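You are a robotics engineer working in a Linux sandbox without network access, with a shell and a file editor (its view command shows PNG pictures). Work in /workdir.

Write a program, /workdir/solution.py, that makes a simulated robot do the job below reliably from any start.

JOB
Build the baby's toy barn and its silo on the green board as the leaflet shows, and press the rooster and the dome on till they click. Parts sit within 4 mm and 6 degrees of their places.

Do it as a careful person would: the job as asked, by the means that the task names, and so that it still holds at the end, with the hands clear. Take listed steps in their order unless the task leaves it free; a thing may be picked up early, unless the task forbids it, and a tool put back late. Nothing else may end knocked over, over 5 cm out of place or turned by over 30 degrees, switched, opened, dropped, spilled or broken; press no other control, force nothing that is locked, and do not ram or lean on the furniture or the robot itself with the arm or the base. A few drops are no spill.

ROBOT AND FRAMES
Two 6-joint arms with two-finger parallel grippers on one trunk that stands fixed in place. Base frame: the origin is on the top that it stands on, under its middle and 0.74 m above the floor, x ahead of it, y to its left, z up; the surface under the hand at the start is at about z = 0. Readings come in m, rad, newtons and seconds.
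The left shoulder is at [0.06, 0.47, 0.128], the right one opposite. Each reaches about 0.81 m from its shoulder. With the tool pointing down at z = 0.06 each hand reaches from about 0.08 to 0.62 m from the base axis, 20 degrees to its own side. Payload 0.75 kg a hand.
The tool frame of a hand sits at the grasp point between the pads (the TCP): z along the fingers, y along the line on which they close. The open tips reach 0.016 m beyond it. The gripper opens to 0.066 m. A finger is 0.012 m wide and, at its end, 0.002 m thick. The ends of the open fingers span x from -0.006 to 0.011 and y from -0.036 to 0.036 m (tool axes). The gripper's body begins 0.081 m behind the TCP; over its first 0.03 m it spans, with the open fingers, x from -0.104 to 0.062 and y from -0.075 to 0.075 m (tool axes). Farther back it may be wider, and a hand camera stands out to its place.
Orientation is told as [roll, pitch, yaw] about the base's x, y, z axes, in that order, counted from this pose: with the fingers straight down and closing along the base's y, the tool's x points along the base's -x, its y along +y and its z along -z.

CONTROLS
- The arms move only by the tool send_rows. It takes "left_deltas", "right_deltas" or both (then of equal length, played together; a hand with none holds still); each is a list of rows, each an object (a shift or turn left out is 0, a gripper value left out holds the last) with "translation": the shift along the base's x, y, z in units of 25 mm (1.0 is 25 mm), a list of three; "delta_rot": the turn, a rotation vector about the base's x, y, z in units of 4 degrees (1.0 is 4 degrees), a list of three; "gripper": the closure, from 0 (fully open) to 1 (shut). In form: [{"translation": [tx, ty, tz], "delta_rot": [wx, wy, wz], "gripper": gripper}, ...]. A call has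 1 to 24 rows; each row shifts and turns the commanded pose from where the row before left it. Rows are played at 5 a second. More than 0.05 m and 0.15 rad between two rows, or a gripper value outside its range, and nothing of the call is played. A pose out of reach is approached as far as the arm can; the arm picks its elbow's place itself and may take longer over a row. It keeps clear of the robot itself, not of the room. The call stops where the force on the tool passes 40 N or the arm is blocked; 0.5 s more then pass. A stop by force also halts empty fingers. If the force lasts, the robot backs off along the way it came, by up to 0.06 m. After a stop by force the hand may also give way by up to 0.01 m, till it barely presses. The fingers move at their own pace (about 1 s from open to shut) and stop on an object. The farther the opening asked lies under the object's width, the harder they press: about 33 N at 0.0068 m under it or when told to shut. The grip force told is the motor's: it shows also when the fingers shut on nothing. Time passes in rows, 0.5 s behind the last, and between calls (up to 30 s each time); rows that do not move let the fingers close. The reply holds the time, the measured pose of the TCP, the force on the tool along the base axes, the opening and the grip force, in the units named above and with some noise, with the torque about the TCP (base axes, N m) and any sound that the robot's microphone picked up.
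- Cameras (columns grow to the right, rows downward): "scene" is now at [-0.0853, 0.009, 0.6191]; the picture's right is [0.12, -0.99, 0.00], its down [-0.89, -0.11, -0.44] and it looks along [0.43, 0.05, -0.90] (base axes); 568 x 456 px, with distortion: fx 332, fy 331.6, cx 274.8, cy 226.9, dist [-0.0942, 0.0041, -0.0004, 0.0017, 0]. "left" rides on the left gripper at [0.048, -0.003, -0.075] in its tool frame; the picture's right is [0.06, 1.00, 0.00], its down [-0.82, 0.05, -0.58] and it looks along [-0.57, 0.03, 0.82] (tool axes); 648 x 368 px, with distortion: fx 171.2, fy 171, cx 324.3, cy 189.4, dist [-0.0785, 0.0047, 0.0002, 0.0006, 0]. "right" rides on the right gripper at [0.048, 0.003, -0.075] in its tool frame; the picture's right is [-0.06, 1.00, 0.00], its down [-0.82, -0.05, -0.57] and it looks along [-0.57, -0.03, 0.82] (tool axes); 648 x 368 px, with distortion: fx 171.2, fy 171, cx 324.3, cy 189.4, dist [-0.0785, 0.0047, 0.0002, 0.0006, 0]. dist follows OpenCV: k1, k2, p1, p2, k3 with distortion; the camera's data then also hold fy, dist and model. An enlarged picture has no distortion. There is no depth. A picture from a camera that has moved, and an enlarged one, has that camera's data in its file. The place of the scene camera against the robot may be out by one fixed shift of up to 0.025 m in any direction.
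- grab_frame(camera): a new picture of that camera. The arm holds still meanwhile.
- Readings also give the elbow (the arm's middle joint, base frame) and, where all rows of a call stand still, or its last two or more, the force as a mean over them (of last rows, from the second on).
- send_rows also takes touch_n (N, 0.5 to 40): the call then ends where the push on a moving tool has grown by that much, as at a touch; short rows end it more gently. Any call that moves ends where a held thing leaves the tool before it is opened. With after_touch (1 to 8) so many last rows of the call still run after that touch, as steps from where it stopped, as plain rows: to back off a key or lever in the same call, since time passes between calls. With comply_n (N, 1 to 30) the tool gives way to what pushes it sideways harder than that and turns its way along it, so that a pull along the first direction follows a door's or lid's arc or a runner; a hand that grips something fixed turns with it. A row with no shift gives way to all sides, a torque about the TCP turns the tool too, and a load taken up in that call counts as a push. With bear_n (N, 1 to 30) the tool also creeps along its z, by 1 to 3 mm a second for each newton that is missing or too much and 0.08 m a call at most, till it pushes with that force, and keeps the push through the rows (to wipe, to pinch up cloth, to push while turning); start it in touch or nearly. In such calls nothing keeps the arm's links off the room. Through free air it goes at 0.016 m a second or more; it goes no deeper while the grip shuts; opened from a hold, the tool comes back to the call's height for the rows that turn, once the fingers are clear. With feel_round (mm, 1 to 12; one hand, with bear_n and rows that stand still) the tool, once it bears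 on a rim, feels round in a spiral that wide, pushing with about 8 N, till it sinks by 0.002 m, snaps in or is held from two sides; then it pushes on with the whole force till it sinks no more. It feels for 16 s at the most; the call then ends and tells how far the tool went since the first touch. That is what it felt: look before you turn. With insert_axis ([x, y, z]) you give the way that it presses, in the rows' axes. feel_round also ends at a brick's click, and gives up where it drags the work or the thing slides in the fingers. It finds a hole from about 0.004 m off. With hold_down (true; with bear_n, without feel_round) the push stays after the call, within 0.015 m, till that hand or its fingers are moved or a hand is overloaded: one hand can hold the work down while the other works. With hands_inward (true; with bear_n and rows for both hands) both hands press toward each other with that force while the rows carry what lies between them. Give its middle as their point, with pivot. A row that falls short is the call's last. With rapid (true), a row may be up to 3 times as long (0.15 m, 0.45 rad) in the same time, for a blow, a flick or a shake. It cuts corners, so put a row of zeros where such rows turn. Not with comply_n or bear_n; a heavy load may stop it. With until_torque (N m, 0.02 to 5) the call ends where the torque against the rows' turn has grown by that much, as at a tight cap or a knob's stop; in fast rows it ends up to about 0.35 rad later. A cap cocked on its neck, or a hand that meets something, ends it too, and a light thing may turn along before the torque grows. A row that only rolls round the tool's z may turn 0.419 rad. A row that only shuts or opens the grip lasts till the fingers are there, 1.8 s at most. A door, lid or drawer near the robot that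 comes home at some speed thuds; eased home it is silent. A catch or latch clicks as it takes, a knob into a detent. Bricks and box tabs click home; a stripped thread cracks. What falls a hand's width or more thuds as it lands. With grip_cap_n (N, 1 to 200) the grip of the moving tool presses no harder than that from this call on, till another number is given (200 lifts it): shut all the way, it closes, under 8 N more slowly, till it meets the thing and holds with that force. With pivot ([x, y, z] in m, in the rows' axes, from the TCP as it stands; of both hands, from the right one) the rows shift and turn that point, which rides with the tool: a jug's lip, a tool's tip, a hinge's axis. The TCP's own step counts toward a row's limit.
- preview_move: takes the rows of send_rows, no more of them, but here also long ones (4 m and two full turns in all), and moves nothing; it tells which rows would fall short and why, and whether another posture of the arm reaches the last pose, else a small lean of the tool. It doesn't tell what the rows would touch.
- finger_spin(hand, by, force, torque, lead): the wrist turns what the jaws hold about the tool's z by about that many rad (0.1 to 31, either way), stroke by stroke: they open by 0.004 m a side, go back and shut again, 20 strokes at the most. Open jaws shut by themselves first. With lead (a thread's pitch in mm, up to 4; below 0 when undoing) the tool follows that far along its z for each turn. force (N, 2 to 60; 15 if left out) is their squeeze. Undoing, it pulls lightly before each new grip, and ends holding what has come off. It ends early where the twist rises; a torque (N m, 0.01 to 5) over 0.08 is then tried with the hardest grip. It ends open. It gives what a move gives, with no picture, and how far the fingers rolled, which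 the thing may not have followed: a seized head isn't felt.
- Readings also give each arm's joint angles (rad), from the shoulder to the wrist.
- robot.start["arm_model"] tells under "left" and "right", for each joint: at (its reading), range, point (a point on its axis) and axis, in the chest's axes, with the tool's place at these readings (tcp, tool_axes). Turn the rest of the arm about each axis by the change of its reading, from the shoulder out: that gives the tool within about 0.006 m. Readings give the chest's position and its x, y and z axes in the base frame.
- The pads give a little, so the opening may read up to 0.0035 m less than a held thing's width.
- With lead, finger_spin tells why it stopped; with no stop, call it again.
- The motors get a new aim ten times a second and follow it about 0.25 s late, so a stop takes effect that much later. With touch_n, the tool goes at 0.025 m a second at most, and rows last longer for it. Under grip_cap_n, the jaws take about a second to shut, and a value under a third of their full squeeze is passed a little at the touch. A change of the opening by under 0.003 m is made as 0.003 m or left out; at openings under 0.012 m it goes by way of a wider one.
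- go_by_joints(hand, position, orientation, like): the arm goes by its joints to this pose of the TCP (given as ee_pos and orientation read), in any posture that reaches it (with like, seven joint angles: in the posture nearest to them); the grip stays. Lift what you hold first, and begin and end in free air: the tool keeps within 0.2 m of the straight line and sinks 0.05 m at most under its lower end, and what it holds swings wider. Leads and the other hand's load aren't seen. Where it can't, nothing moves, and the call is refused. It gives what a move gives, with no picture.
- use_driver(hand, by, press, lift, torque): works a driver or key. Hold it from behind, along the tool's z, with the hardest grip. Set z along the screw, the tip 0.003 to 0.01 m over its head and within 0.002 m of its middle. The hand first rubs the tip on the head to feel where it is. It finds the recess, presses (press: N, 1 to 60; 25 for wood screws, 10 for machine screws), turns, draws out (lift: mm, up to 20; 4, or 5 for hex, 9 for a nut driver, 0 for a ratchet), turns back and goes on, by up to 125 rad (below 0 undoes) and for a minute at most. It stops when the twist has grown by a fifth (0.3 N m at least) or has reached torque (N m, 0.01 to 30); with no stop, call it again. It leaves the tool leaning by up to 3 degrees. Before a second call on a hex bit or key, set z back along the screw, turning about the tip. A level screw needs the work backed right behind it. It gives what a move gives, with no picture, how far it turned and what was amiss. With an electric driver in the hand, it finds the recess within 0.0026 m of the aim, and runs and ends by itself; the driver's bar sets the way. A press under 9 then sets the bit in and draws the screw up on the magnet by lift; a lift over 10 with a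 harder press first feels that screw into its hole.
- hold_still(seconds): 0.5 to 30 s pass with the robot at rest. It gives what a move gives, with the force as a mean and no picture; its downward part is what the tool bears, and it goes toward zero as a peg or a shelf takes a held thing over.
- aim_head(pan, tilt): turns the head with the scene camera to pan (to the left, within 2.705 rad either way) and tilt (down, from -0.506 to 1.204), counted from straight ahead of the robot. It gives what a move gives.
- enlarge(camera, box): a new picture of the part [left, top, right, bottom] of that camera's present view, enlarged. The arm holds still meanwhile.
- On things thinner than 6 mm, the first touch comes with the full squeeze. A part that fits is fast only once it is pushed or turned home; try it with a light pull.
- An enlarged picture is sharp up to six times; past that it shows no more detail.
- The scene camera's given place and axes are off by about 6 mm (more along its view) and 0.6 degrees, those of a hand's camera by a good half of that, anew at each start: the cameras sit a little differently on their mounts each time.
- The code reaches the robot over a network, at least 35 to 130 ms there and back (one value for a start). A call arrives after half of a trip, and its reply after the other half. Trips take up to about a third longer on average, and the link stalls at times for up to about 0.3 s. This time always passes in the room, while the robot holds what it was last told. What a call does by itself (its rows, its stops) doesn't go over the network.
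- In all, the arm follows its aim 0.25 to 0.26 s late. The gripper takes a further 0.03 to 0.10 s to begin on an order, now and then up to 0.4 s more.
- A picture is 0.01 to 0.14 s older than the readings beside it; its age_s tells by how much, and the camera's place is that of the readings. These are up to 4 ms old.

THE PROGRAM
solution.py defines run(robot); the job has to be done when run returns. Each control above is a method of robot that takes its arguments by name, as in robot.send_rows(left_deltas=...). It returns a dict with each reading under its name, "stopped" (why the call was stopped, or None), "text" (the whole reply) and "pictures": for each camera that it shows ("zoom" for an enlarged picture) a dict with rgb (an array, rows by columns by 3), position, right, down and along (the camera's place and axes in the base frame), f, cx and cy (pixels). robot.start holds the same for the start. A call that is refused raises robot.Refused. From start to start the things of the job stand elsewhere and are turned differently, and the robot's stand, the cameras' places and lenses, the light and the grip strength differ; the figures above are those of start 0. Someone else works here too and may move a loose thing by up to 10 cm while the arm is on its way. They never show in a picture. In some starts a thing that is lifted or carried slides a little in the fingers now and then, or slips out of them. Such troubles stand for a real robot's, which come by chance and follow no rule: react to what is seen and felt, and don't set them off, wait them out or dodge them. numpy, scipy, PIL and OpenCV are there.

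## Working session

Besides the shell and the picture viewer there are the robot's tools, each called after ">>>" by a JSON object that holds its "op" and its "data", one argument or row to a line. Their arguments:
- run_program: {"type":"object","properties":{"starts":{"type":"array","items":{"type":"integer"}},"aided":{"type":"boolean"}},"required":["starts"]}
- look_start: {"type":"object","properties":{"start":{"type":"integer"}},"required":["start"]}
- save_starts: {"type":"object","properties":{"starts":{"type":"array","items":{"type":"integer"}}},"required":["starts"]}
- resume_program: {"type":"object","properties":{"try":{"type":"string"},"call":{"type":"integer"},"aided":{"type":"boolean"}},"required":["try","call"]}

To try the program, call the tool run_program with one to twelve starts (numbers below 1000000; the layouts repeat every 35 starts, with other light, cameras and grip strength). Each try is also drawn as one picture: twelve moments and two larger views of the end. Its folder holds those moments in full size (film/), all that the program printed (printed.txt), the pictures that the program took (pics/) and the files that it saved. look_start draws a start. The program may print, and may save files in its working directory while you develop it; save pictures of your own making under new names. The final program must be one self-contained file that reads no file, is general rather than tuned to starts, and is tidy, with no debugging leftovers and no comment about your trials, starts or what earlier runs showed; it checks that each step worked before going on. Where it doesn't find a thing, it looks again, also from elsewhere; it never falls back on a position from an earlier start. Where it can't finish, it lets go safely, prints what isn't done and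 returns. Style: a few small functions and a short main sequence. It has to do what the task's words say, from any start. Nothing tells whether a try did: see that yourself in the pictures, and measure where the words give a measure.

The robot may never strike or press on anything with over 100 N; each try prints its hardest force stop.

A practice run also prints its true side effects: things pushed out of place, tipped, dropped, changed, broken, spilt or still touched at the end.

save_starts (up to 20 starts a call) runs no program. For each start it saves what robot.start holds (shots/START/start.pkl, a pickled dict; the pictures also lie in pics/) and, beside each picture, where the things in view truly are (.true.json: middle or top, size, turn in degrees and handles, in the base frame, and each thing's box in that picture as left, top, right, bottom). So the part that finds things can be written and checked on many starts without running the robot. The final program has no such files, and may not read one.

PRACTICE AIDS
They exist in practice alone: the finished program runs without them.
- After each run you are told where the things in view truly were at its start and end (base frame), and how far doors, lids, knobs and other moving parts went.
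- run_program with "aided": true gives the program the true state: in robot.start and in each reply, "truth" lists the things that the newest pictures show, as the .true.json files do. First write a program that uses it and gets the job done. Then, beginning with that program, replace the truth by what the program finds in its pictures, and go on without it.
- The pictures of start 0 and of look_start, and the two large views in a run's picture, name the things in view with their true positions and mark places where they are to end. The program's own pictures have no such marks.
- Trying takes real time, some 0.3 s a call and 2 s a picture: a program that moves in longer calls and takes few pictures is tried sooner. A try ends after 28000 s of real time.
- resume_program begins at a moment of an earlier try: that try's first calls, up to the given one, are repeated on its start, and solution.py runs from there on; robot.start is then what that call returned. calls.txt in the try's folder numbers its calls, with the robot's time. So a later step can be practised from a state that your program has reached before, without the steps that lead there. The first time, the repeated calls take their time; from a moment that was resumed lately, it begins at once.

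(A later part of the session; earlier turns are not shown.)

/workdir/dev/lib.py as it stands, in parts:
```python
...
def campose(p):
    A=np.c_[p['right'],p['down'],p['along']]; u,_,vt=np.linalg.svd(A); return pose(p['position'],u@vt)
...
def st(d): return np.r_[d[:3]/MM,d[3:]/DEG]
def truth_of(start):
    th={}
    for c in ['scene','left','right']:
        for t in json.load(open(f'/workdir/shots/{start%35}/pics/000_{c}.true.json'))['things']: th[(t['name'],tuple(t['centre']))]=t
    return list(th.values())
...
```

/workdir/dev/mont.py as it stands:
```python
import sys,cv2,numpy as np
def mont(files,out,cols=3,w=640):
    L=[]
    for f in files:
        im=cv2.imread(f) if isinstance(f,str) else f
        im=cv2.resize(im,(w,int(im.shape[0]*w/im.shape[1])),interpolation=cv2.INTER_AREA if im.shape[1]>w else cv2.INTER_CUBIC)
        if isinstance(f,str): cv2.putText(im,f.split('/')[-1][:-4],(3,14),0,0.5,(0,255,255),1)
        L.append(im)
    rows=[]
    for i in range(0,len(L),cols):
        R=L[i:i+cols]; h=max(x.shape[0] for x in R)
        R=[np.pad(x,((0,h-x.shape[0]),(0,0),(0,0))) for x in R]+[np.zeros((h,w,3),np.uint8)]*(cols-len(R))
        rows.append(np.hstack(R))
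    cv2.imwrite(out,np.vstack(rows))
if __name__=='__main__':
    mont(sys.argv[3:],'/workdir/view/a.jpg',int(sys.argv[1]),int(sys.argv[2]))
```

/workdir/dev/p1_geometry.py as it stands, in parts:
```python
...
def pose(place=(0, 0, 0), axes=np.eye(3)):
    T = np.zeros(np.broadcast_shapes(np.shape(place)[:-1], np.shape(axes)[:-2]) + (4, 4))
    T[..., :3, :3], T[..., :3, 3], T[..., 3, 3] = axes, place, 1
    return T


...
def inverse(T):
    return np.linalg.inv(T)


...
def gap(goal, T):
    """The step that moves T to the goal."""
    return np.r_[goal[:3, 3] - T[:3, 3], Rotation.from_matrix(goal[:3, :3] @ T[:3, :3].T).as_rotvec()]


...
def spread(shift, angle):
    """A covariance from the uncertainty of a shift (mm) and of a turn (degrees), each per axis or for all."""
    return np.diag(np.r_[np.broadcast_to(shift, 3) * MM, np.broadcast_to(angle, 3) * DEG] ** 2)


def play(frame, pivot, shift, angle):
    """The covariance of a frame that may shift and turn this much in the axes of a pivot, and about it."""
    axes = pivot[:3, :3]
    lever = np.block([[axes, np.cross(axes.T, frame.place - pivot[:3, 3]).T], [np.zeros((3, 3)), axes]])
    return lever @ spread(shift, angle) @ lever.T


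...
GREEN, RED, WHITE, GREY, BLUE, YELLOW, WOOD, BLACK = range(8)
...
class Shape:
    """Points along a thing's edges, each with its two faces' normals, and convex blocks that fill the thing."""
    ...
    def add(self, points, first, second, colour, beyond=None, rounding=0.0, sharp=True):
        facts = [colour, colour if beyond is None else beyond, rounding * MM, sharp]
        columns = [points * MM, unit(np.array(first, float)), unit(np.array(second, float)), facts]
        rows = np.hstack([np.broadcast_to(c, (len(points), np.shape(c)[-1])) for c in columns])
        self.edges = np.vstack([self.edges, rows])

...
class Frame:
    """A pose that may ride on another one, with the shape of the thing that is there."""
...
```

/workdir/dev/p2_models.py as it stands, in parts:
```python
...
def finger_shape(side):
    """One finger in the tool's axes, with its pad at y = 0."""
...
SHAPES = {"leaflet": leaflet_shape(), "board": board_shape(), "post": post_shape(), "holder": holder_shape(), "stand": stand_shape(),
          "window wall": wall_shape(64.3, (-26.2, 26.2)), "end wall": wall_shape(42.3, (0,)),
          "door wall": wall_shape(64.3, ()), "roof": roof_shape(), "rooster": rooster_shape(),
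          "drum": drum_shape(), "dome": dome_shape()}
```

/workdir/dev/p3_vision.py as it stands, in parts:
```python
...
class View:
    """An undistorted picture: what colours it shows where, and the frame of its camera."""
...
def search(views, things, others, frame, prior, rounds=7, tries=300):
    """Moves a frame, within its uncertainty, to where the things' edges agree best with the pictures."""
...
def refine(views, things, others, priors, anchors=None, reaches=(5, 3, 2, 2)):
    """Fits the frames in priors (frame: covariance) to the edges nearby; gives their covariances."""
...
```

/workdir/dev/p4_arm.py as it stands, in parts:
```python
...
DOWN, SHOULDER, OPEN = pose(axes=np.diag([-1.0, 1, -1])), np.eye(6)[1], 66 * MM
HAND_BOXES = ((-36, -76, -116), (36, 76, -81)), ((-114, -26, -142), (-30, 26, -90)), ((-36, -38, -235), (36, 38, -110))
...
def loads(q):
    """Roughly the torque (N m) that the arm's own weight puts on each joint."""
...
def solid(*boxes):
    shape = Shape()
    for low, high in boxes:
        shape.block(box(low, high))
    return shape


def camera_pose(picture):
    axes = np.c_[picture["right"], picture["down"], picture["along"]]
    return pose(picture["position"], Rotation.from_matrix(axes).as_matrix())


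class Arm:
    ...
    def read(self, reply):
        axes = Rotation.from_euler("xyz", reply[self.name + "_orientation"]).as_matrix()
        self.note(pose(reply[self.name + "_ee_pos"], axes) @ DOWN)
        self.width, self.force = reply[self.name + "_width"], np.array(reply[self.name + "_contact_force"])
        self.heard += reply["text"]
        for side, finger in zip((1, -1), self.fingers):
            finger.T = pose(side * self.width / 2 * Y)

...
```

```bash
cd /workdir; cut -c1-200 runs/012_start29/printed.txt | head -75
```

```text
S001 c7 board True [233.5 -18.6  30.5] yaw -89.6 pics 1 cpu 0.7
S002 c13 leaflet False [0. 0. 0.] yaw 0.0 pics 4 cpu 0.2
S003 c14 stand True [306.9 227.2  -2.2] yaw -85.3 pics 1 cpu 1.2
S004 c15 holder True [352.  371.   -4.3] yaw 96.1 pics 1 cpu 1.3
S005 c16 roof True [ 386.7 -318.2    0.6] yaw 90.3 pics 1 cpu 0.8
S006 c17 drum True [ 136.2 -224.7   -4.8] yaw 0.2 pics 1 cpu 0.4
S007 c18 drum True [389.5 -64.9  -2. ] yaw -2.1 pics 1 cpu 0.4
S008 c19 dome True [ 189.8 -328.1   -1.3] yaw 0.1 pics 1 cpu 0.1
S009 c20 rooster True [ 500.9 -245.3    9. ] yaw 91.3 pics 1 cpu 0.7
S010 c26 leaflet False [0. 0. 0.] yaw 0.0 pics 4 cpu 0.8
S011 c32 leaflet False [0. 0. 0.] yaw 0.0 pics 4 cpu 0.9
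missing ['leaflet']
L012 c38 t31 l cpu0.6 hand[-9.2 -11.6 -0.9 -1.9 -0.2 -0.9] board[0. -0.  0.1 0. -0.  0. ]0.96/776
L013 c41 t34 l cpu0.4 hand[-1.9 0.5 0.4 0.1 -0.9 0.1] board[-0.1 -0.  0.1 -0. -0. -0. ]0.97/957
L014 c44 t37 l cpu0.5 hand[0.8 0.3 0.1 -0.1 -0. -0.1] board[-0. 0. 0. 0. -0. 0.]0.97/1061
L015 c47 t40 l cpu0.5 hand[-0.8 -1.3 0. -0.2 -0.2 -0.1] board[-0. -0.  0.1 -0.  0. -0. ]0.96/1070
L016 c52 t51 r cpu0.5 hand[-5.7 -6.5 0.5 0.6 2.7 -1.2] board[0. -0. -0. -0. -0. -0.]0.96/1063
L017 c55 t54 r cpu0.5 hand[-0.  0.9 -0.7 -0.8 0.5 -0.5] board[0. 0. -0. -0. -0. 0.]0.98/993
L018 c58 t58 r cpu0.4 hand[-1.1 -0.4 -0.9 -0.2 0.1 -0.1] board[-0. -0.  0.1 -0.  0. -0. ]0.96/985
L019 c61 t62 r cpu0.5 hand[0.3 -0.5 0.1 0.2 -0.  0. ] board[0.  0. -0.1 0.  0. -0. ]0.96/1047
==== STEP 1 post call 62 t66
LEG post left cost 0.0 passed False spot False axis [ 0.  0. -1.] [-0.  -2.5 86. ]
L020 c65 t70 l cpu0.7 hand[0.9 -1.2 -1.5 0.  0.1 -0. ] holde[-0.2 -0.2 0.1 -0.  0.  0.1]0.99/200 post[0. -0.2 -0.1 -0.  0.  0.5]0.98/383
L021 c68 t73 l cpu0.8 hand[0.3 0.2 -0.3 -0. -0.  0.1] holde[0. -0. 0. 0. -0. -0.]0.98/194 post[0.2 -0.1 -0.1 -0. -0.1 0.1]0.98/378
L022 c73 t79 l cpu0.2 hand[0.1 0.4 0.4 -0.  0.1 -0. ] post[-0.  0.7 -0.1 -0.5 0.1 -0.5]0.92/353
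L023 c77 t88 l cpu0.5 hand[-0.5 -0.8 0.9 0. -0.2 0.1] board[0. -0. -0. 0. -0. 0.]0.96/717 post[2.9 -0.6 2.9 0.4 1.6 0.4]0.88/233
   miss [ 1.4  3.3 17.8  1.7  0.7 -0.2]
L024 c80 t91 l cpu0.3 hand[-1. -0.9 -0.3 0. -0.1 -0.1] board[0.1 -0.1 0. -0.  0.  0.1]0.96/137 post[0. 0. 0. -0. -0. -0.]0.94/238
   miss [ 0.5 -0.9 -1.   0.1  0.3  0. ]
L025 c83 t92 l cpu0.3 hand[-1. -0.4 0.  0. -0.2 -0. ] board[-0. -0. 0. -0. 0. 0.]0.94/134 post[0. -0. -0. 0. 0. 0.]0.93/238
   miss [ 0.3 -0.3 -1.4  0.2  0.4 -0. ]
L026 c86 t94 l cpu0.3 hand[-0.6 -0.4 0.  0.1 -0.1 0.1] board[-0.3 0.1 -0.1 -0. -0. -0.2]0.95/128 post[0.  0.2 0.2 -0.1 0.1 0. ]0.93/153
   sunk [-0.4 -0.2 -6.3  0.1  0.9  0.2] F [-0.7  1.8  2. ]
   lower [-0.4 -0.2  9.7  0.1  0.9  0.2] F [-0.7  1.8  2. ]
L027 c89 t96 l cpu0.3 hand[-0.9 -0.4 -0.5 0.1 -0.2 0. ] board[0.1 -0.  0. -0. -0. -0. ]0.93/118 post[-0.2 -0.1 0.1 0.1 -0.1 -0. ]0.93/177
   lower [ 0.3 -0.3  0.5  0.2  0.1  0.3] F [ 1.8 -1.8 12. ]
L028 c93 t101 l cpu0.4 hand[-1. -0.3 -0.  0. -0.3 -0. ] board[0.1 -0. -0. -0. -0.  0.1]0.94/115 post[0.1 0.1 -0.2 -0.3 -0.1 0.4]0.97/307
PLACED post [ 0.4 -0.2  0.2 -0.1 -0.   0.7]
==== STEP 2 post call 93 t101
LEG post left cost 0.0 passed False spot False axis [ 0.  0. -1.] [-0.  -2.5 86. ]
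L029 c97 t110 l cpu0.7 hand[0.2 -0.4 -1.3 -0.1 0.1 -0.2] holde[-0.4 -0.2 0.3 -0.  0.  0.1]0.98/236 post[0.1 -0.3 -0.1 -0. -0.  0.3]0.97/355
L030 c100 t113 l cpu0.7 hand[-0.6 0.3 -0.9 0.  0.1 0. ] holde[-0. -0. 0. -0. -0. -0.]0.99/224 post[0.  0.  0.  0. -0.  0.4]0.97/341
L031 c105 t120 l cpu0.2 hand[-0.  0.3 0.2 0.  0.  0. ] post[0.4 -0.2 -0.  0.2 0.2 -0.3]0.92/383
L032 c109 t128 l cpu0.7 hand[-1.1 -0.3 0.2 0.1 -0.2 -0.1] board[0.1 -0. -0. -0. -0.  0. ]0.98/766 post[0.2 -0.2 -0.3 0.1 0.  0.4]0.93/273
   miss [ 0.5 -0.1 20.3  0.2  0.4 -0.6]
L033 c113 t132 l cpu0.3 hand[-0.7 -0.1 -0.2 0.1 -0.1 -0. ] board[0.1 0.1 0.  0. -0.  0. ]0.95/95 post[-0.  0.1 -0.1 -0.1 -0.  0. ]0.93/265
   miss [ 0.2 -0.8  0.2  0.1  0.3 -0.3]
L034 c116 t134 l cpu0.3 hand[-0.9 -0.1 -0.3 0.1 -0.2 0.1] board[0. 0. -0. -0. -0. -0.]0.94/95 post[0.  0.1 0. -0.1 0.  0. ]0.92/262
   miss [ 0.2 -0.4  0.3  0.1  0.3  0.1]
L035 c119 t136 l cpu0.3 hand[-1. -0.1 -0.1 0. -0.1 0. ] board[-0.2 -0. -0. -0. -0. -0.1]0.95/75 post[-0.2 0.3 0.2 -0.2 -0.1 -0. ]0.94/188
   sunk [-0.4 -0.4 -7.8 -0.1  1.   0.2] F [-0.6  1.6  1.8]
   lower [-0.4 -0.4  8.2 -0.1  1.   0.2] F [-0.6  1.6  1.8]
L036 c122 t138 l cpu0.3 hand[-1.1 0. -0.4 0. -0.1 0. ] board[0.1 0. 0. 0. 0. 0.1]0.99/78 post[-0.2 -0.1 -0.  0.1 -0.1 -0. ]0.93/202
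   lower [ 0.2 -0.3  0.3  0.1  0.   0.1] F [ 0.4 -1.1  9.4]
L037 c126 t142 l cpu0.5 hand[-1.1 -0.3 0.1 0. -0.2 0. ] board[-0. -0.1 -0. -0. -0. -0. ]0.93/107 post[0.2 0. -0. -0.2 -0.  1. ]0.97/300
PLACED post [ 0.4 -0.3  0.3 -0.   0.   1.1]
==== STEP 3 post call 126 t142
LEG post left cost 0.1 passed False spot False axis [ 0.   0.2 -1. ] [-0.  -3.3 85.4]
L038 c130 t151 l cpu0.6 hand[-0.2 0.1 -0.6 -0.  0.1 -0. ] holde[-0.4 -0.1 0.2 0.  0.  0. ]0.98/262 post[-0.1 -0.1 -0.1 0.1 0.1 0.1]0.95/420
L039 c133 t153 l cpu0.7 hand[0.2 -0.3 -0.3 0. -0. -0. ] holde[0. -0. -0. -0. 0. -0.]0.97/238 post[0.1 -0.  0. -0.1 -0.1 0.7]0.94/401
L040 c138 t160 l cpu0.2 hand[-0.3 0.2 0. -0.  0. -0.1] post[-0.5 -0.1 0.3 0.2 0.2 -0.2]0.92/406
L041 c141 t165 l cpu0.7 hand[0. -0.3 0.9 -0.1 -0.1 -0.2] board[0.1 -0.  0.1 0.  0.  0. ]0.95/736 post[0.  0.1 0.3 0. -0.  0.2]0.91/244
   miss [-1.   0.8 19.7 -0.2  0.2 -0.2]
L042 c165 t189 l cpu0.3 hand[-0.7 0.3 0. -0.1 -0.1 0. ] board[0. -0.1 0. -0. -0. -0.1]0.93/206 post[-0. -0.1 -0.5 0. -0.1 0. ]0.90/241
   miss [ 0.4 -0.2 -0.7 -0.3  0.   0.1]
L043 c168 t191 l cpu0.3 hand[-0.9 -0.2 0. -0.1 -0.1 0. ] board[-0.1 0.  0. -0. -0.  0. ]0.93/180 post[0.7 -0.1 0.2 0.  0.5 -0. ]0.95/205
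   sunk [ 0.5 -0.5 -9.  -0.6 -0.2  0.1] F [-3.1  5.3 -0.6]
   lower [ 0.5 -0.5  7.  -0.6 -0.2  0.1] F [-3.1  5.3 -0.6]
L044 c171 t193 l cpu0.3 hand[-0.6 0.3 0.2 -0. -0.1 0. ] board[0.1 0. -0. -0.  0. -0. ]0.91/205 post[0.1 -0. -0.  0.  0.1 -0. ]0.93/188
   lower [0.  0.3 0.1 0.2 0.1 0.3] F [ 3.6 -8.1  4.2]
L045 c175 t198 l cpu0.4 hand[-0.6 0.2 0.3 -0.1 -0.1 -0. ] board[-0.1 0.  0. -0. -0.  0.1]0.94/250 post[0.  0.1 0. -0.2 0.2 -0.2]0.94/273
PLACED post [-0.1  0.3  0.2 -0.  -0.1  0.1]
==== STEP 4 post call 175 t198
LEG post left cost 0.0 passed False spot False axis [ 0.  0. -1.] [ 2.5  0.  86. ]
L046 c178 t202 l cpu0.5 hand[-0.9 1.2 -0.4 -0.2 -0.1 -0. ] holde[-0.2 -0.  0.1 0.2 -0. -0. ]0.99/282 post[-0.1 0. -0.2 0.3 0.3 0.2]0.99/355
```

View /workdir/runs/012_start29/film.png

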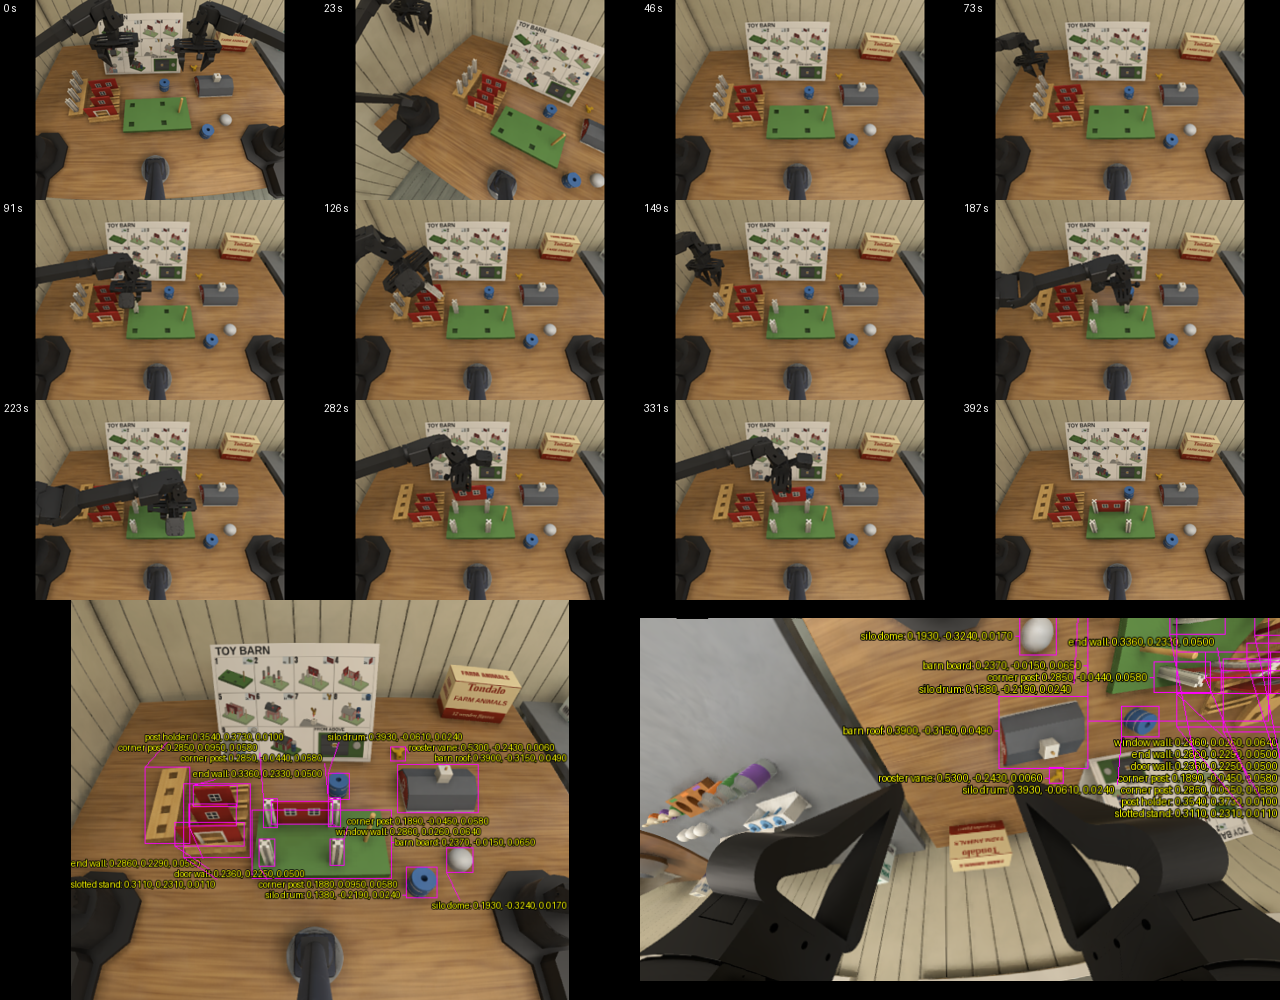

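```bash
cd /workdir; sed -n '/STEP 5/,$p' runs/012_start29/printed.txt | cut -c1-250 | head -16; python3 - <<'E'
exec(open('/workdir/dev/lib.py').read())
seen=set()
for t in truth_of(29):
    if t['name'] not in seen: print(t['name'],t['size'],t['foot_top_z']); seen.add(t['name'])
L=pickle.load(open('runs/006_start3/log.pkl','rb'))
print(type(L),len(L))
for name,cam,pic,r in L[:60:4]:
    if cam in('left','right'):
        T=pose(r[cam+'_ee_pos'],Rotation.from_euler('xyz',r[cam+'_orientation']).as_matrix())@DOWN
        print(name,cam,st(gap(inverse(T)@campose(pic),np.eye(4))))
E
python3 dev/mont.py 2 900 runs/012_start29/L0{24,25,61,63,66,67}.jpg
```

```text
==== STEP 5 window wall call 204 t235
LEG window wall left cost 0.5 passed False spot False axis [-0.2  0.  -1. ] [-1.8  0.  73.5]
L054 c208 t245 l cpu1.0 hand[-0.7 0.6 0.6 -0.3 0.  0.2] stand[0.2 -0. -0.2 -0. -0. -0. ]0.88/695 windo[-0.2 -0.4 0. -0.3 0.1 0.2]0.74/444
L055 c211 t248 l cpu0.9 hand[-0.8 0.8 0. -0.1 -0.1 -0.1] stand[-0.1 0.  0.  0.  0.  0. ]0.87/663 windo[0.2 0.4 -0.1 0.3 -0.2 -0.1]0.65/417
L056 c216 t254 l cpu0.2 hand[-0.8 0.6 0.7 -0.1 -0.4 0. ] windo[0.3 0.4 0.3 -0.1 -0.3 0. ]0.74/408
L057 c220 t262 l cpu1.0 hand[-1.3 -1.2 -1.1 -0.1 -0.1 -0.4] board[-0.1 -0.4 0. -0.  0. -0. ]0.95/531 windo[-0.2 0.2 -0.4 -0.2 0.3 -0.1]0.73/366
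   miss [-2.9  0.3 18.7 -0.2 -5.5 -0.4]
L058 c227 t270 l cpu0.9 hand[-0.3 -0.8 -0.2 0.1 -0.1 0.1] board[0. -0.1 0. -0.  0.  0.1]0.92/190 windo[0.2 0.1 0.7 0. 0.1 0. ]0.71/368 post[-0.1 0.1 -0. -0.1 0. -0.1]0.98/321 post[-0.1 -0.1 0. -0.1 0. -0. ]0.85/190
   miss [-0.4  0.3 -1.7  0.  -0.2  0.1]
L059 c232 t274 l cpu0.9 hand[-0.5 -0.8 -0.  0.1 -0.1 0. ] board[-0. -0.  0.1 -0.  0.  0. ]0.92/199 windo[-0. 0. -0. -0. 0. -0.]0.68/369 post[0. 0.1 0. 0. 0. 0. ]0.98/321 post[-0.  0.  0. -0.1 0. -0.1]0.82/191
   miss [-0.6  0.4 -0.4 -0.1 -0.3  0. ]
L060 c237 t278 l cpu0.9 hand[-0.6 -0.8 0.  0. -0.1 -0. ] board[-0.1 -0.  0. -0.  0. -0. ]0.92/193 windo[0.1 0.  0. -0.  0. -0. ]0.70/369 post[-0. 0. 0. 0. 0. -0.]0.98/321 post[-0. -0. 0. 0. -0. -0.]0.85/191
   miss [-0.4  0.4 -0.9 -0.2 -0.3  0.1]
L061 c243 t283 l cpu1.0 hand[-0.3 -0.7 0.4 0.1 -0.1 0. ] board[0. 0. 0. -0. 0. 0.]0.91/193 windo[-0.1 0. -0. -0. -0.1 0. ]0.68/368 post[0.  0.1 0.  0.1 -0.  0.1]0.97/319 post[0. 0. 0. -0. 0. 0.]0.79/192
   miss [-0.8  0.4  0.1 -0.4 -0.2 -0.1]
L062 c249 t288 l cpu0.9 hand[-0.5 -0.7 0.2 0.1 -0. -0.1] board[-0.1 0. -0.  0.  0. -0.1]0.92/204 windo[-0.2 0. -0.1 -0. -0. -0. ]0.67/369 post[-0. 0. 0. 0. -0. 0.]0.98/326 post[-0.  0.1 -0. -0.1 -0.  0. ]0.80/193
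barn board [0.29, 0.16, 0.13] [0.0, 0.13]
window wall [0.129, 0.006, 0.084] [0.008, 0.092]
end wall [0.085, 0.006, 0.084] [0.008, 0.092]
door wall [0.129, 0.006, 0.084] [0.008, 0.092]
corner post [0.02, 0.02, 0.099] [0.005, 0.104]
barn roof [0.174, 0.13, 0.097] [0.0, 0.097]
silo drum [0.05, 0.05, 0.048] [0.0, 0.048]
rooster vane [0.044, 0.018, 0.052] [-0.007, 0.02]
silo dome [0.052, 0.052, 0.034] [0.0, 0.034]
slotted stand [0.14, 0.194, 0.022] [0.0, 0.022]
barn leaflet [0.42, 0.193, 0.265] [0.0, 0.265]
<class 'list'> 36
post_top_full left [ 48.5   -3.47 -75.33 -27.99 -26.42  83.51]
post_obl_full left [ 48.59  -3.49 -75.68 -28.05 -26.37  83.6 ]
wall_a_full left [ 48.65  -2.36 -75.9  -28.14 -26.33  83.57]
wall_b_full left [ 48.35  -3.45 -75.71 -27.97 -26.44  83.58]
hole2_full left [ 47.84  -3.75 -76.08 -28.01 -26.45  83.5 ]
cupola_full right [ 47.92   2.69 -74.23 -26.79 -28.43  90.15]
drum_full right [ 47.77   2.77 -74.12 -26.78 -28.46  90.18]
roo2_full right [ 48.34   2.96 -74.02 -26.91 -28.42  90.17]
```

View /workdir/view/a.jpg

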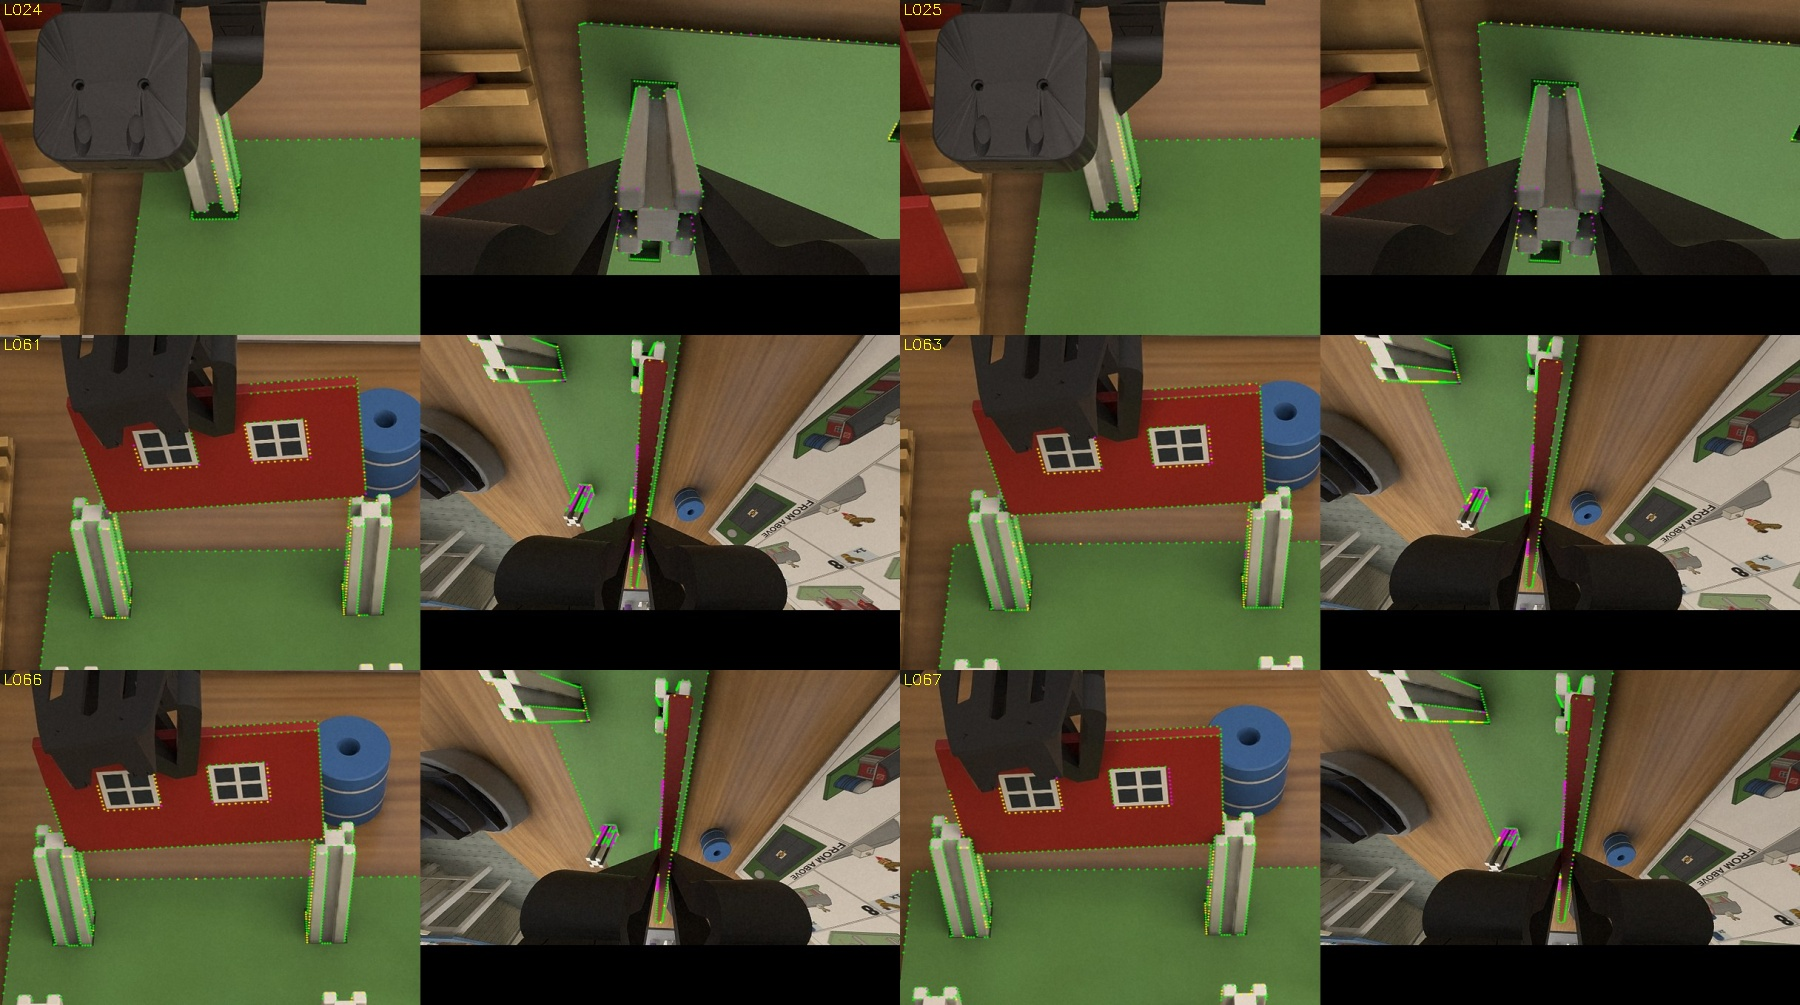

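```bash
cd /workdir; cat > dev/v3.py <<'E'
exec(open('/workdir/dev/lib.py').read())
def loadL(path):
    snap,pics=pickle.load(open(path,'rb')); s=pickle.loads(snap)
    for p in pics: p['rgb']=cv2.imdecode(p['rgb'],1)
    return s,pics
def rebuild(path):
    s,pics=loadL(path); fs=[Frame(T,None,SHAPES.get(n),n) for n,T,_ in s['frames']]
    for f,(_,_,p) in zip(fs,s['frames']): f.parent=None if p is None else fs[p]
    n=len(fs)-10
    for k in range(2):
        fs[n+4*k].shape=solid(*HAND_BOXES); fs[n+4*k+1].shape=solid(((-42,-36,-330),(42,36,35))); fs[n+4*k+2].shape=finger_shape(1); fs[n+4*k+3].shape=finger_shape(-1)
    k=s['arm']=='right'; cam=fs[-2+k]; hand=fs[n+4*k]
    views=[View(p,Frame(s['level']@camera_pose(p))) if p['rgb'].shape[1]==568 else View(p,cam) for p in pics]
    screens=[f for f in fs[:-2] if f.shape]
    return fs,hand,views,screens,{fs[i]:c for i,c in s['loose']}
def sub(frame,mask,name):
    sh=Shape(); sh.edges=frame.shape.edges[mask]; return Frame(np.eye(4),frame,sh,name)
if __name__=='__main__':
  res=[]
  for n in list(range(12,20))+[23,32,41]:
    fs,hand,views,screens,loose=rebuild(f'runs/012_start29/L{n:03d}.pkl')
    B=[f for f in fs if f.name=='board'][0]; e=B.shape.edges
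    pr={hand:spread(8,2),B:spread(1,0.2)}
    search(views,[B],screens,hand,pr[hand]); refine(views,[B],screens,pr)
    bot=sub(B,e[:,2]<1e-4,'bot'); top=sub(B,(e[:,2]>.1285),'top'); sock=sub(B,(abs(e[:,2]-.0185)<1e-5)&(abs(e[:,1])<.07),'sock'); rest=sub(B,(e[:,2]>1e-4)&(e[:,2]<.1285)&(abs(e[:,2]-.0185)>1e-5),'rest')
    zz=spread((.01,.01,3),.001); pr={hand:spread(2,.5),B:spread(1,.2),bot:zz,top:zz,sock:zz}
    c=refine(views,[bot,top,sock,rest],screens,pr)
    print(n,[(round(f.T[2,3]*1000,2),round(np.sqrt(c[f][2,2])*1000,2)) for f in (bot,top,sock)])
  for n in (54,55,57,58,61,63,66,67,70):
    fs,hand,views,screens,loose=rebuild(f'runs/012_start29/L{n:03d}.pkl')
    W=[f for f in fs if f.name=='window wall'][0]; e=W.shape.edges; wh=e[:,9]==WHITE
    rest=sub(W,~wh,'r'); parts=[sub(W,wh&m,'') for m in (abs(e[:,2]-.0342)<1e-5,abs(e[:,2]-.0642)<1e-5,abs(e[:,0]-.04)<1e-5,abs(e[:,0]-.0124)<1e-5,abs(e[:,0]+.04)<1e-5,abs(e[:,0]+.0124)<1e-5)]
    th=[f for f in fs if f.name in('board','post','stand')]
    pr={hand:spread(2,.5),W:spread(2,1)}
    refine(views,[rest]+th,screens,pr)
    for i,p in enumerate(parts): pr[p]=play(p,W.world,(.01,.01,2) if i<2 else (2,.01,.01),.001)+np.eye(6)*1e-14
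    refine(views,[rest]+th+parts,screens,pr)
    print(n,[round((p.T[2,3]+p.T[0,3])*1000,2) for p in parts])
E
python3 dev/v3.py; python3 - <<'E'
exec(open('/workdir/dev/lib.py').read())
L=pickle.load(open('runs/006_start3/log.pkl','rb'))
for side in('left','right'):
    D=[(pose(r[cam+'_ee_pos'],Rotation.from_euler('xyz',r[cam+'_orientation']).as_matrix())@DOWN,campose(pic)) for name,cam,pic,r in L if cam==side]
    A=np.vstack([np.c_[T[:3,:3],np.eye(3)] for T,C in D]); b=np.concatenate([C[:3,3]-T[:3,3] for T,C in D])
    x=np.linalg.lstsq(A,b,rcond=None)[0]; print(side,x*1000,(b-A@x).reshape(-1,3).std(0)*1000); print(((b-A@x).reshape(-1,3)*1000).T)
E
```

```text
12 [(np.float64(-0.0), np.float64(3.0)), (np.float64(-0.0), np.float64(3.0)), (np.float64(0.02), np.float64(0.18))]
13 [(np.float64(0.0), np.float64(3.0)), (np.float64(0.0), np.float64(3.0)), (np.float64(0.2), np.float64(0.24))]
14 [(np.float64(0.0), np.float64(3.0)), (np.float64(0.0), np.float64(3.0)), (np.float64(0.15), np.float64(0.22))]
15 [(np.float64(0.0), np.float64(3.0)), (np.float64(0.0), np.float64(3.0)), (np.float64(0.25), np.float64(0.22))]
16 [(np.float64(0.0), np.float64(3.0)), (np.float64(0.0), np.float64(3.0)), (np.float64(0.21), np.float64(0.22))]
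17 [(np.float64(0.0), np.float64(3.0)), (np.float64(0.0), np.float64(3.0)), (np.float64(0.07), np.float64(0.22))]
18 [(np.float64(0.0), np.float64(3.0)), (np.float64(0.0), np.float64(3.0)), (np.float64(0.01), np.float64(0.21))]
19 [(np.float64(0.0), np.float64(3.0)), (np.float64(0.0), np.float64(3.0)), (np.float64(0.13), np.float64(0.21))]
23 [(np.float64(-0.0), np.float64(3.0)), (np.float64(-0.0), np.float64(3.0)), (np.float64(0.12), np.float64(0.25))]
32 [(np.float64(0.0), np.float64(3.0)), (np.float64(0.0), np.float64(3.0)), (np.float64(0.2), np.float64(0.25))]
41 [(np.float64(-0.0), np.float64(3.0)), (np.float64(-0.0), np.float64(3.0)), (np.float64(0.51), np.float64(0.31))]
54 [np.float64(0.0), np.float64(0.0), np.float64(0.0), np.float64(0.0), np.float64(0.0), np.float64(0.0)]
55 [np.float64(0.0), np.float64(0.0), np.float64(0.0), np.float64(0.0), np.float64(0.0), np.float64(0.0)]
57 [np.float64(0.0), np.float64(0.0), np.float64(0.0), np.float64(0.0), np.float64(0.0), np.float64(0.0)]
58 [np.float64(-0.0), np.float64(-0.0), np.float64(-0.0), np.float64(-0.0), np.float64(-0.0), np.float64(-0.0)]
61 [np.float64(-0.0), np.float64(-0.0), np.float64(-0.0), np.float64(-0.0), np.float64(-0.0), np.float64(-0.0)]
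63 [np.float64(0.0), np.float64(0.0), np.float64(0.0), np.float64(0.0), np.float64(0.0), np.float64(0.0)]
66 [np.float64(0.0), np.float64(0.0), np.float64(0.0), np.float64(0.0), np.float64(0.0), np.float64(0.0)]
67 [np.float64(0.0), np.float64(0.0), np.float64(0.0), np.float64(0.0), np.float64(0.0), np.float64(0.0)]
70 [np.float64(0.0), np.float64(0.0), np.float64(0.0), np.float64(0.0), np.float64(0.0), np.float64(0.0)]
left [ 48.06  -2.76 -70.08  -0.27  -0.75   5.65] [0.17 0.15 0.28]
[[-0.13 -0.13 -0.13 -0.13  0.15  0.05  0.05  0.05 -0.1   0.    0.    0.   -0.01 -0.01 -0.13 -0.13 -0.13 -0.13  0.44  0.44]
 [ 0.02  0.02  0.02  0.02 -0.13 -0.13 -0.13 -0.13  0.08  0.08  0.08  0.08  0.05  0.05 -0.12 -0.12 -0.22 -0.22  0.36  0.36]
 [-0.4  -0.4  -0.5  -0.5  -0.04 -0.04 -0.04 -0.14  0.17  0.17  0.27  0.27 -0.02 -0.02  0.35  0.35  0.35  0.35 -0.07 -0.07]]
right [ 47.68   2.75 -75.54  -0.31  -0.16  -1.41] [0.15 0.08 0.15]
[[ 0.1   0.1  -0.26 -0.26  0.22  0.12 -0.1  -0.1   0.07  0.07  0.03  0.03]
 [ 0.02  0.02 -0.06 -0.06  0.13  0.13 -0.02 -0.02  0.04  0.04 -0.12 -0.12]
 [ 0.1   0.1   0.12  0.12 -0.01 -0.01 -0.11 -0.21 -0.24 -0.24  0.19  0.19]]
```

```bash
cd /workdir; sed -i 's/sh.edges=frame.shape.edges\[mask\];/sh.edges=frame.shape.edges[mask]; sh.blocks=frame.shape.blocks;/; s/c=refine(views,\[bot,top,sock,rest\],screens,pr)/c=refine(views,[bot,top,sock,rest],[s for s in screens if s is not B],pr)/; s/refine(views,\[rest\]+th,screens,pr)/screens=[s for s in screens if s is not W]; refine(views,[rest]+th,screens,pr)/; s/round(f.T\[2,3\]\*1000,2),round(np.sqrt(c\[f\]\[2,2\])\*1000,2)/"%.2f"%(f.T[2,3]*1000),"%.2f"%(np.sqrt(c[f][2,2])*1000)/; s/round((p.T\[2,3\]+p.T\[0,3\])\*1000,2)/"%.2f"%((p.T[2,3]+p.T[0,3])*1000)/' dev/v3.py; python3 dev/v3.py
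```

```text
12 [('0.78', '0.32'), ('0.00', '3.00'), ('0.01', '0.17')]
13 [('0.83', '0.44'), ('-2.41', '0.63'), ('0.15', '0.24')]
14 [('0.75', '0.43'), ('-2.75', '0.64'), ('0.14', '0.22')]
15 [('0.77', '0.41'), ('-2.51', '0.66'), ('0.25', '0.22')]
16 [('0.85', '0.45'), ('-2.63', '0.65'), ('0.22', '0.22')]
17 [('0.74', '0.44'), ('-2.38', '0.74'), ('0.07', '0.22')]
18 [('0.49', '0.43'), ('-2.94', '0.59'), ('0.04', '0.20')]
19 [('0.60', '0.44'), ('-2.70', '0.65'), ('0.10', '0.21')]
23 [('0.71', '0.45'), ('-2.46', '0.70'), ('0.14', '0.24')]
32 [('0.60', '0.46'), ('-2.20', '0.73'), ('0.18', '0.24')]
41 [('0.93', '0.46'), ('-2.47', '0.60'), ('0.47', '0.31')]
54 ['1.96', '0.10', '-1.06', '0.45', '1.17', '-0.32']
55 ['1.54', '0.00', '-1.21', '0.36', '1.13', '-0.44']
57 ['1.43', '0.03', '-1.28', '0.20', '0.95', '-0.56']
58 ['1.42', '-0.03', '-1.25', '0.32', '1.05', '-0.52']
61 ['1.39', '-0.10', '-1.22', '0.34', '1.07', '-0.48']
63 ['1.36', '-0.16', '-1.22', '0.35', '1.10', '-0.47']
66 ['1.46', '-0.10', '-1.24', '0.34', '1.09', '-0.48']
67 ['1.41', '-0.08', '-1.22', '0.32', '0.98', '-0.55']
70 ['1.41', '-0.16', '-1.04', '0.50', '1.18', '-0.35']
```

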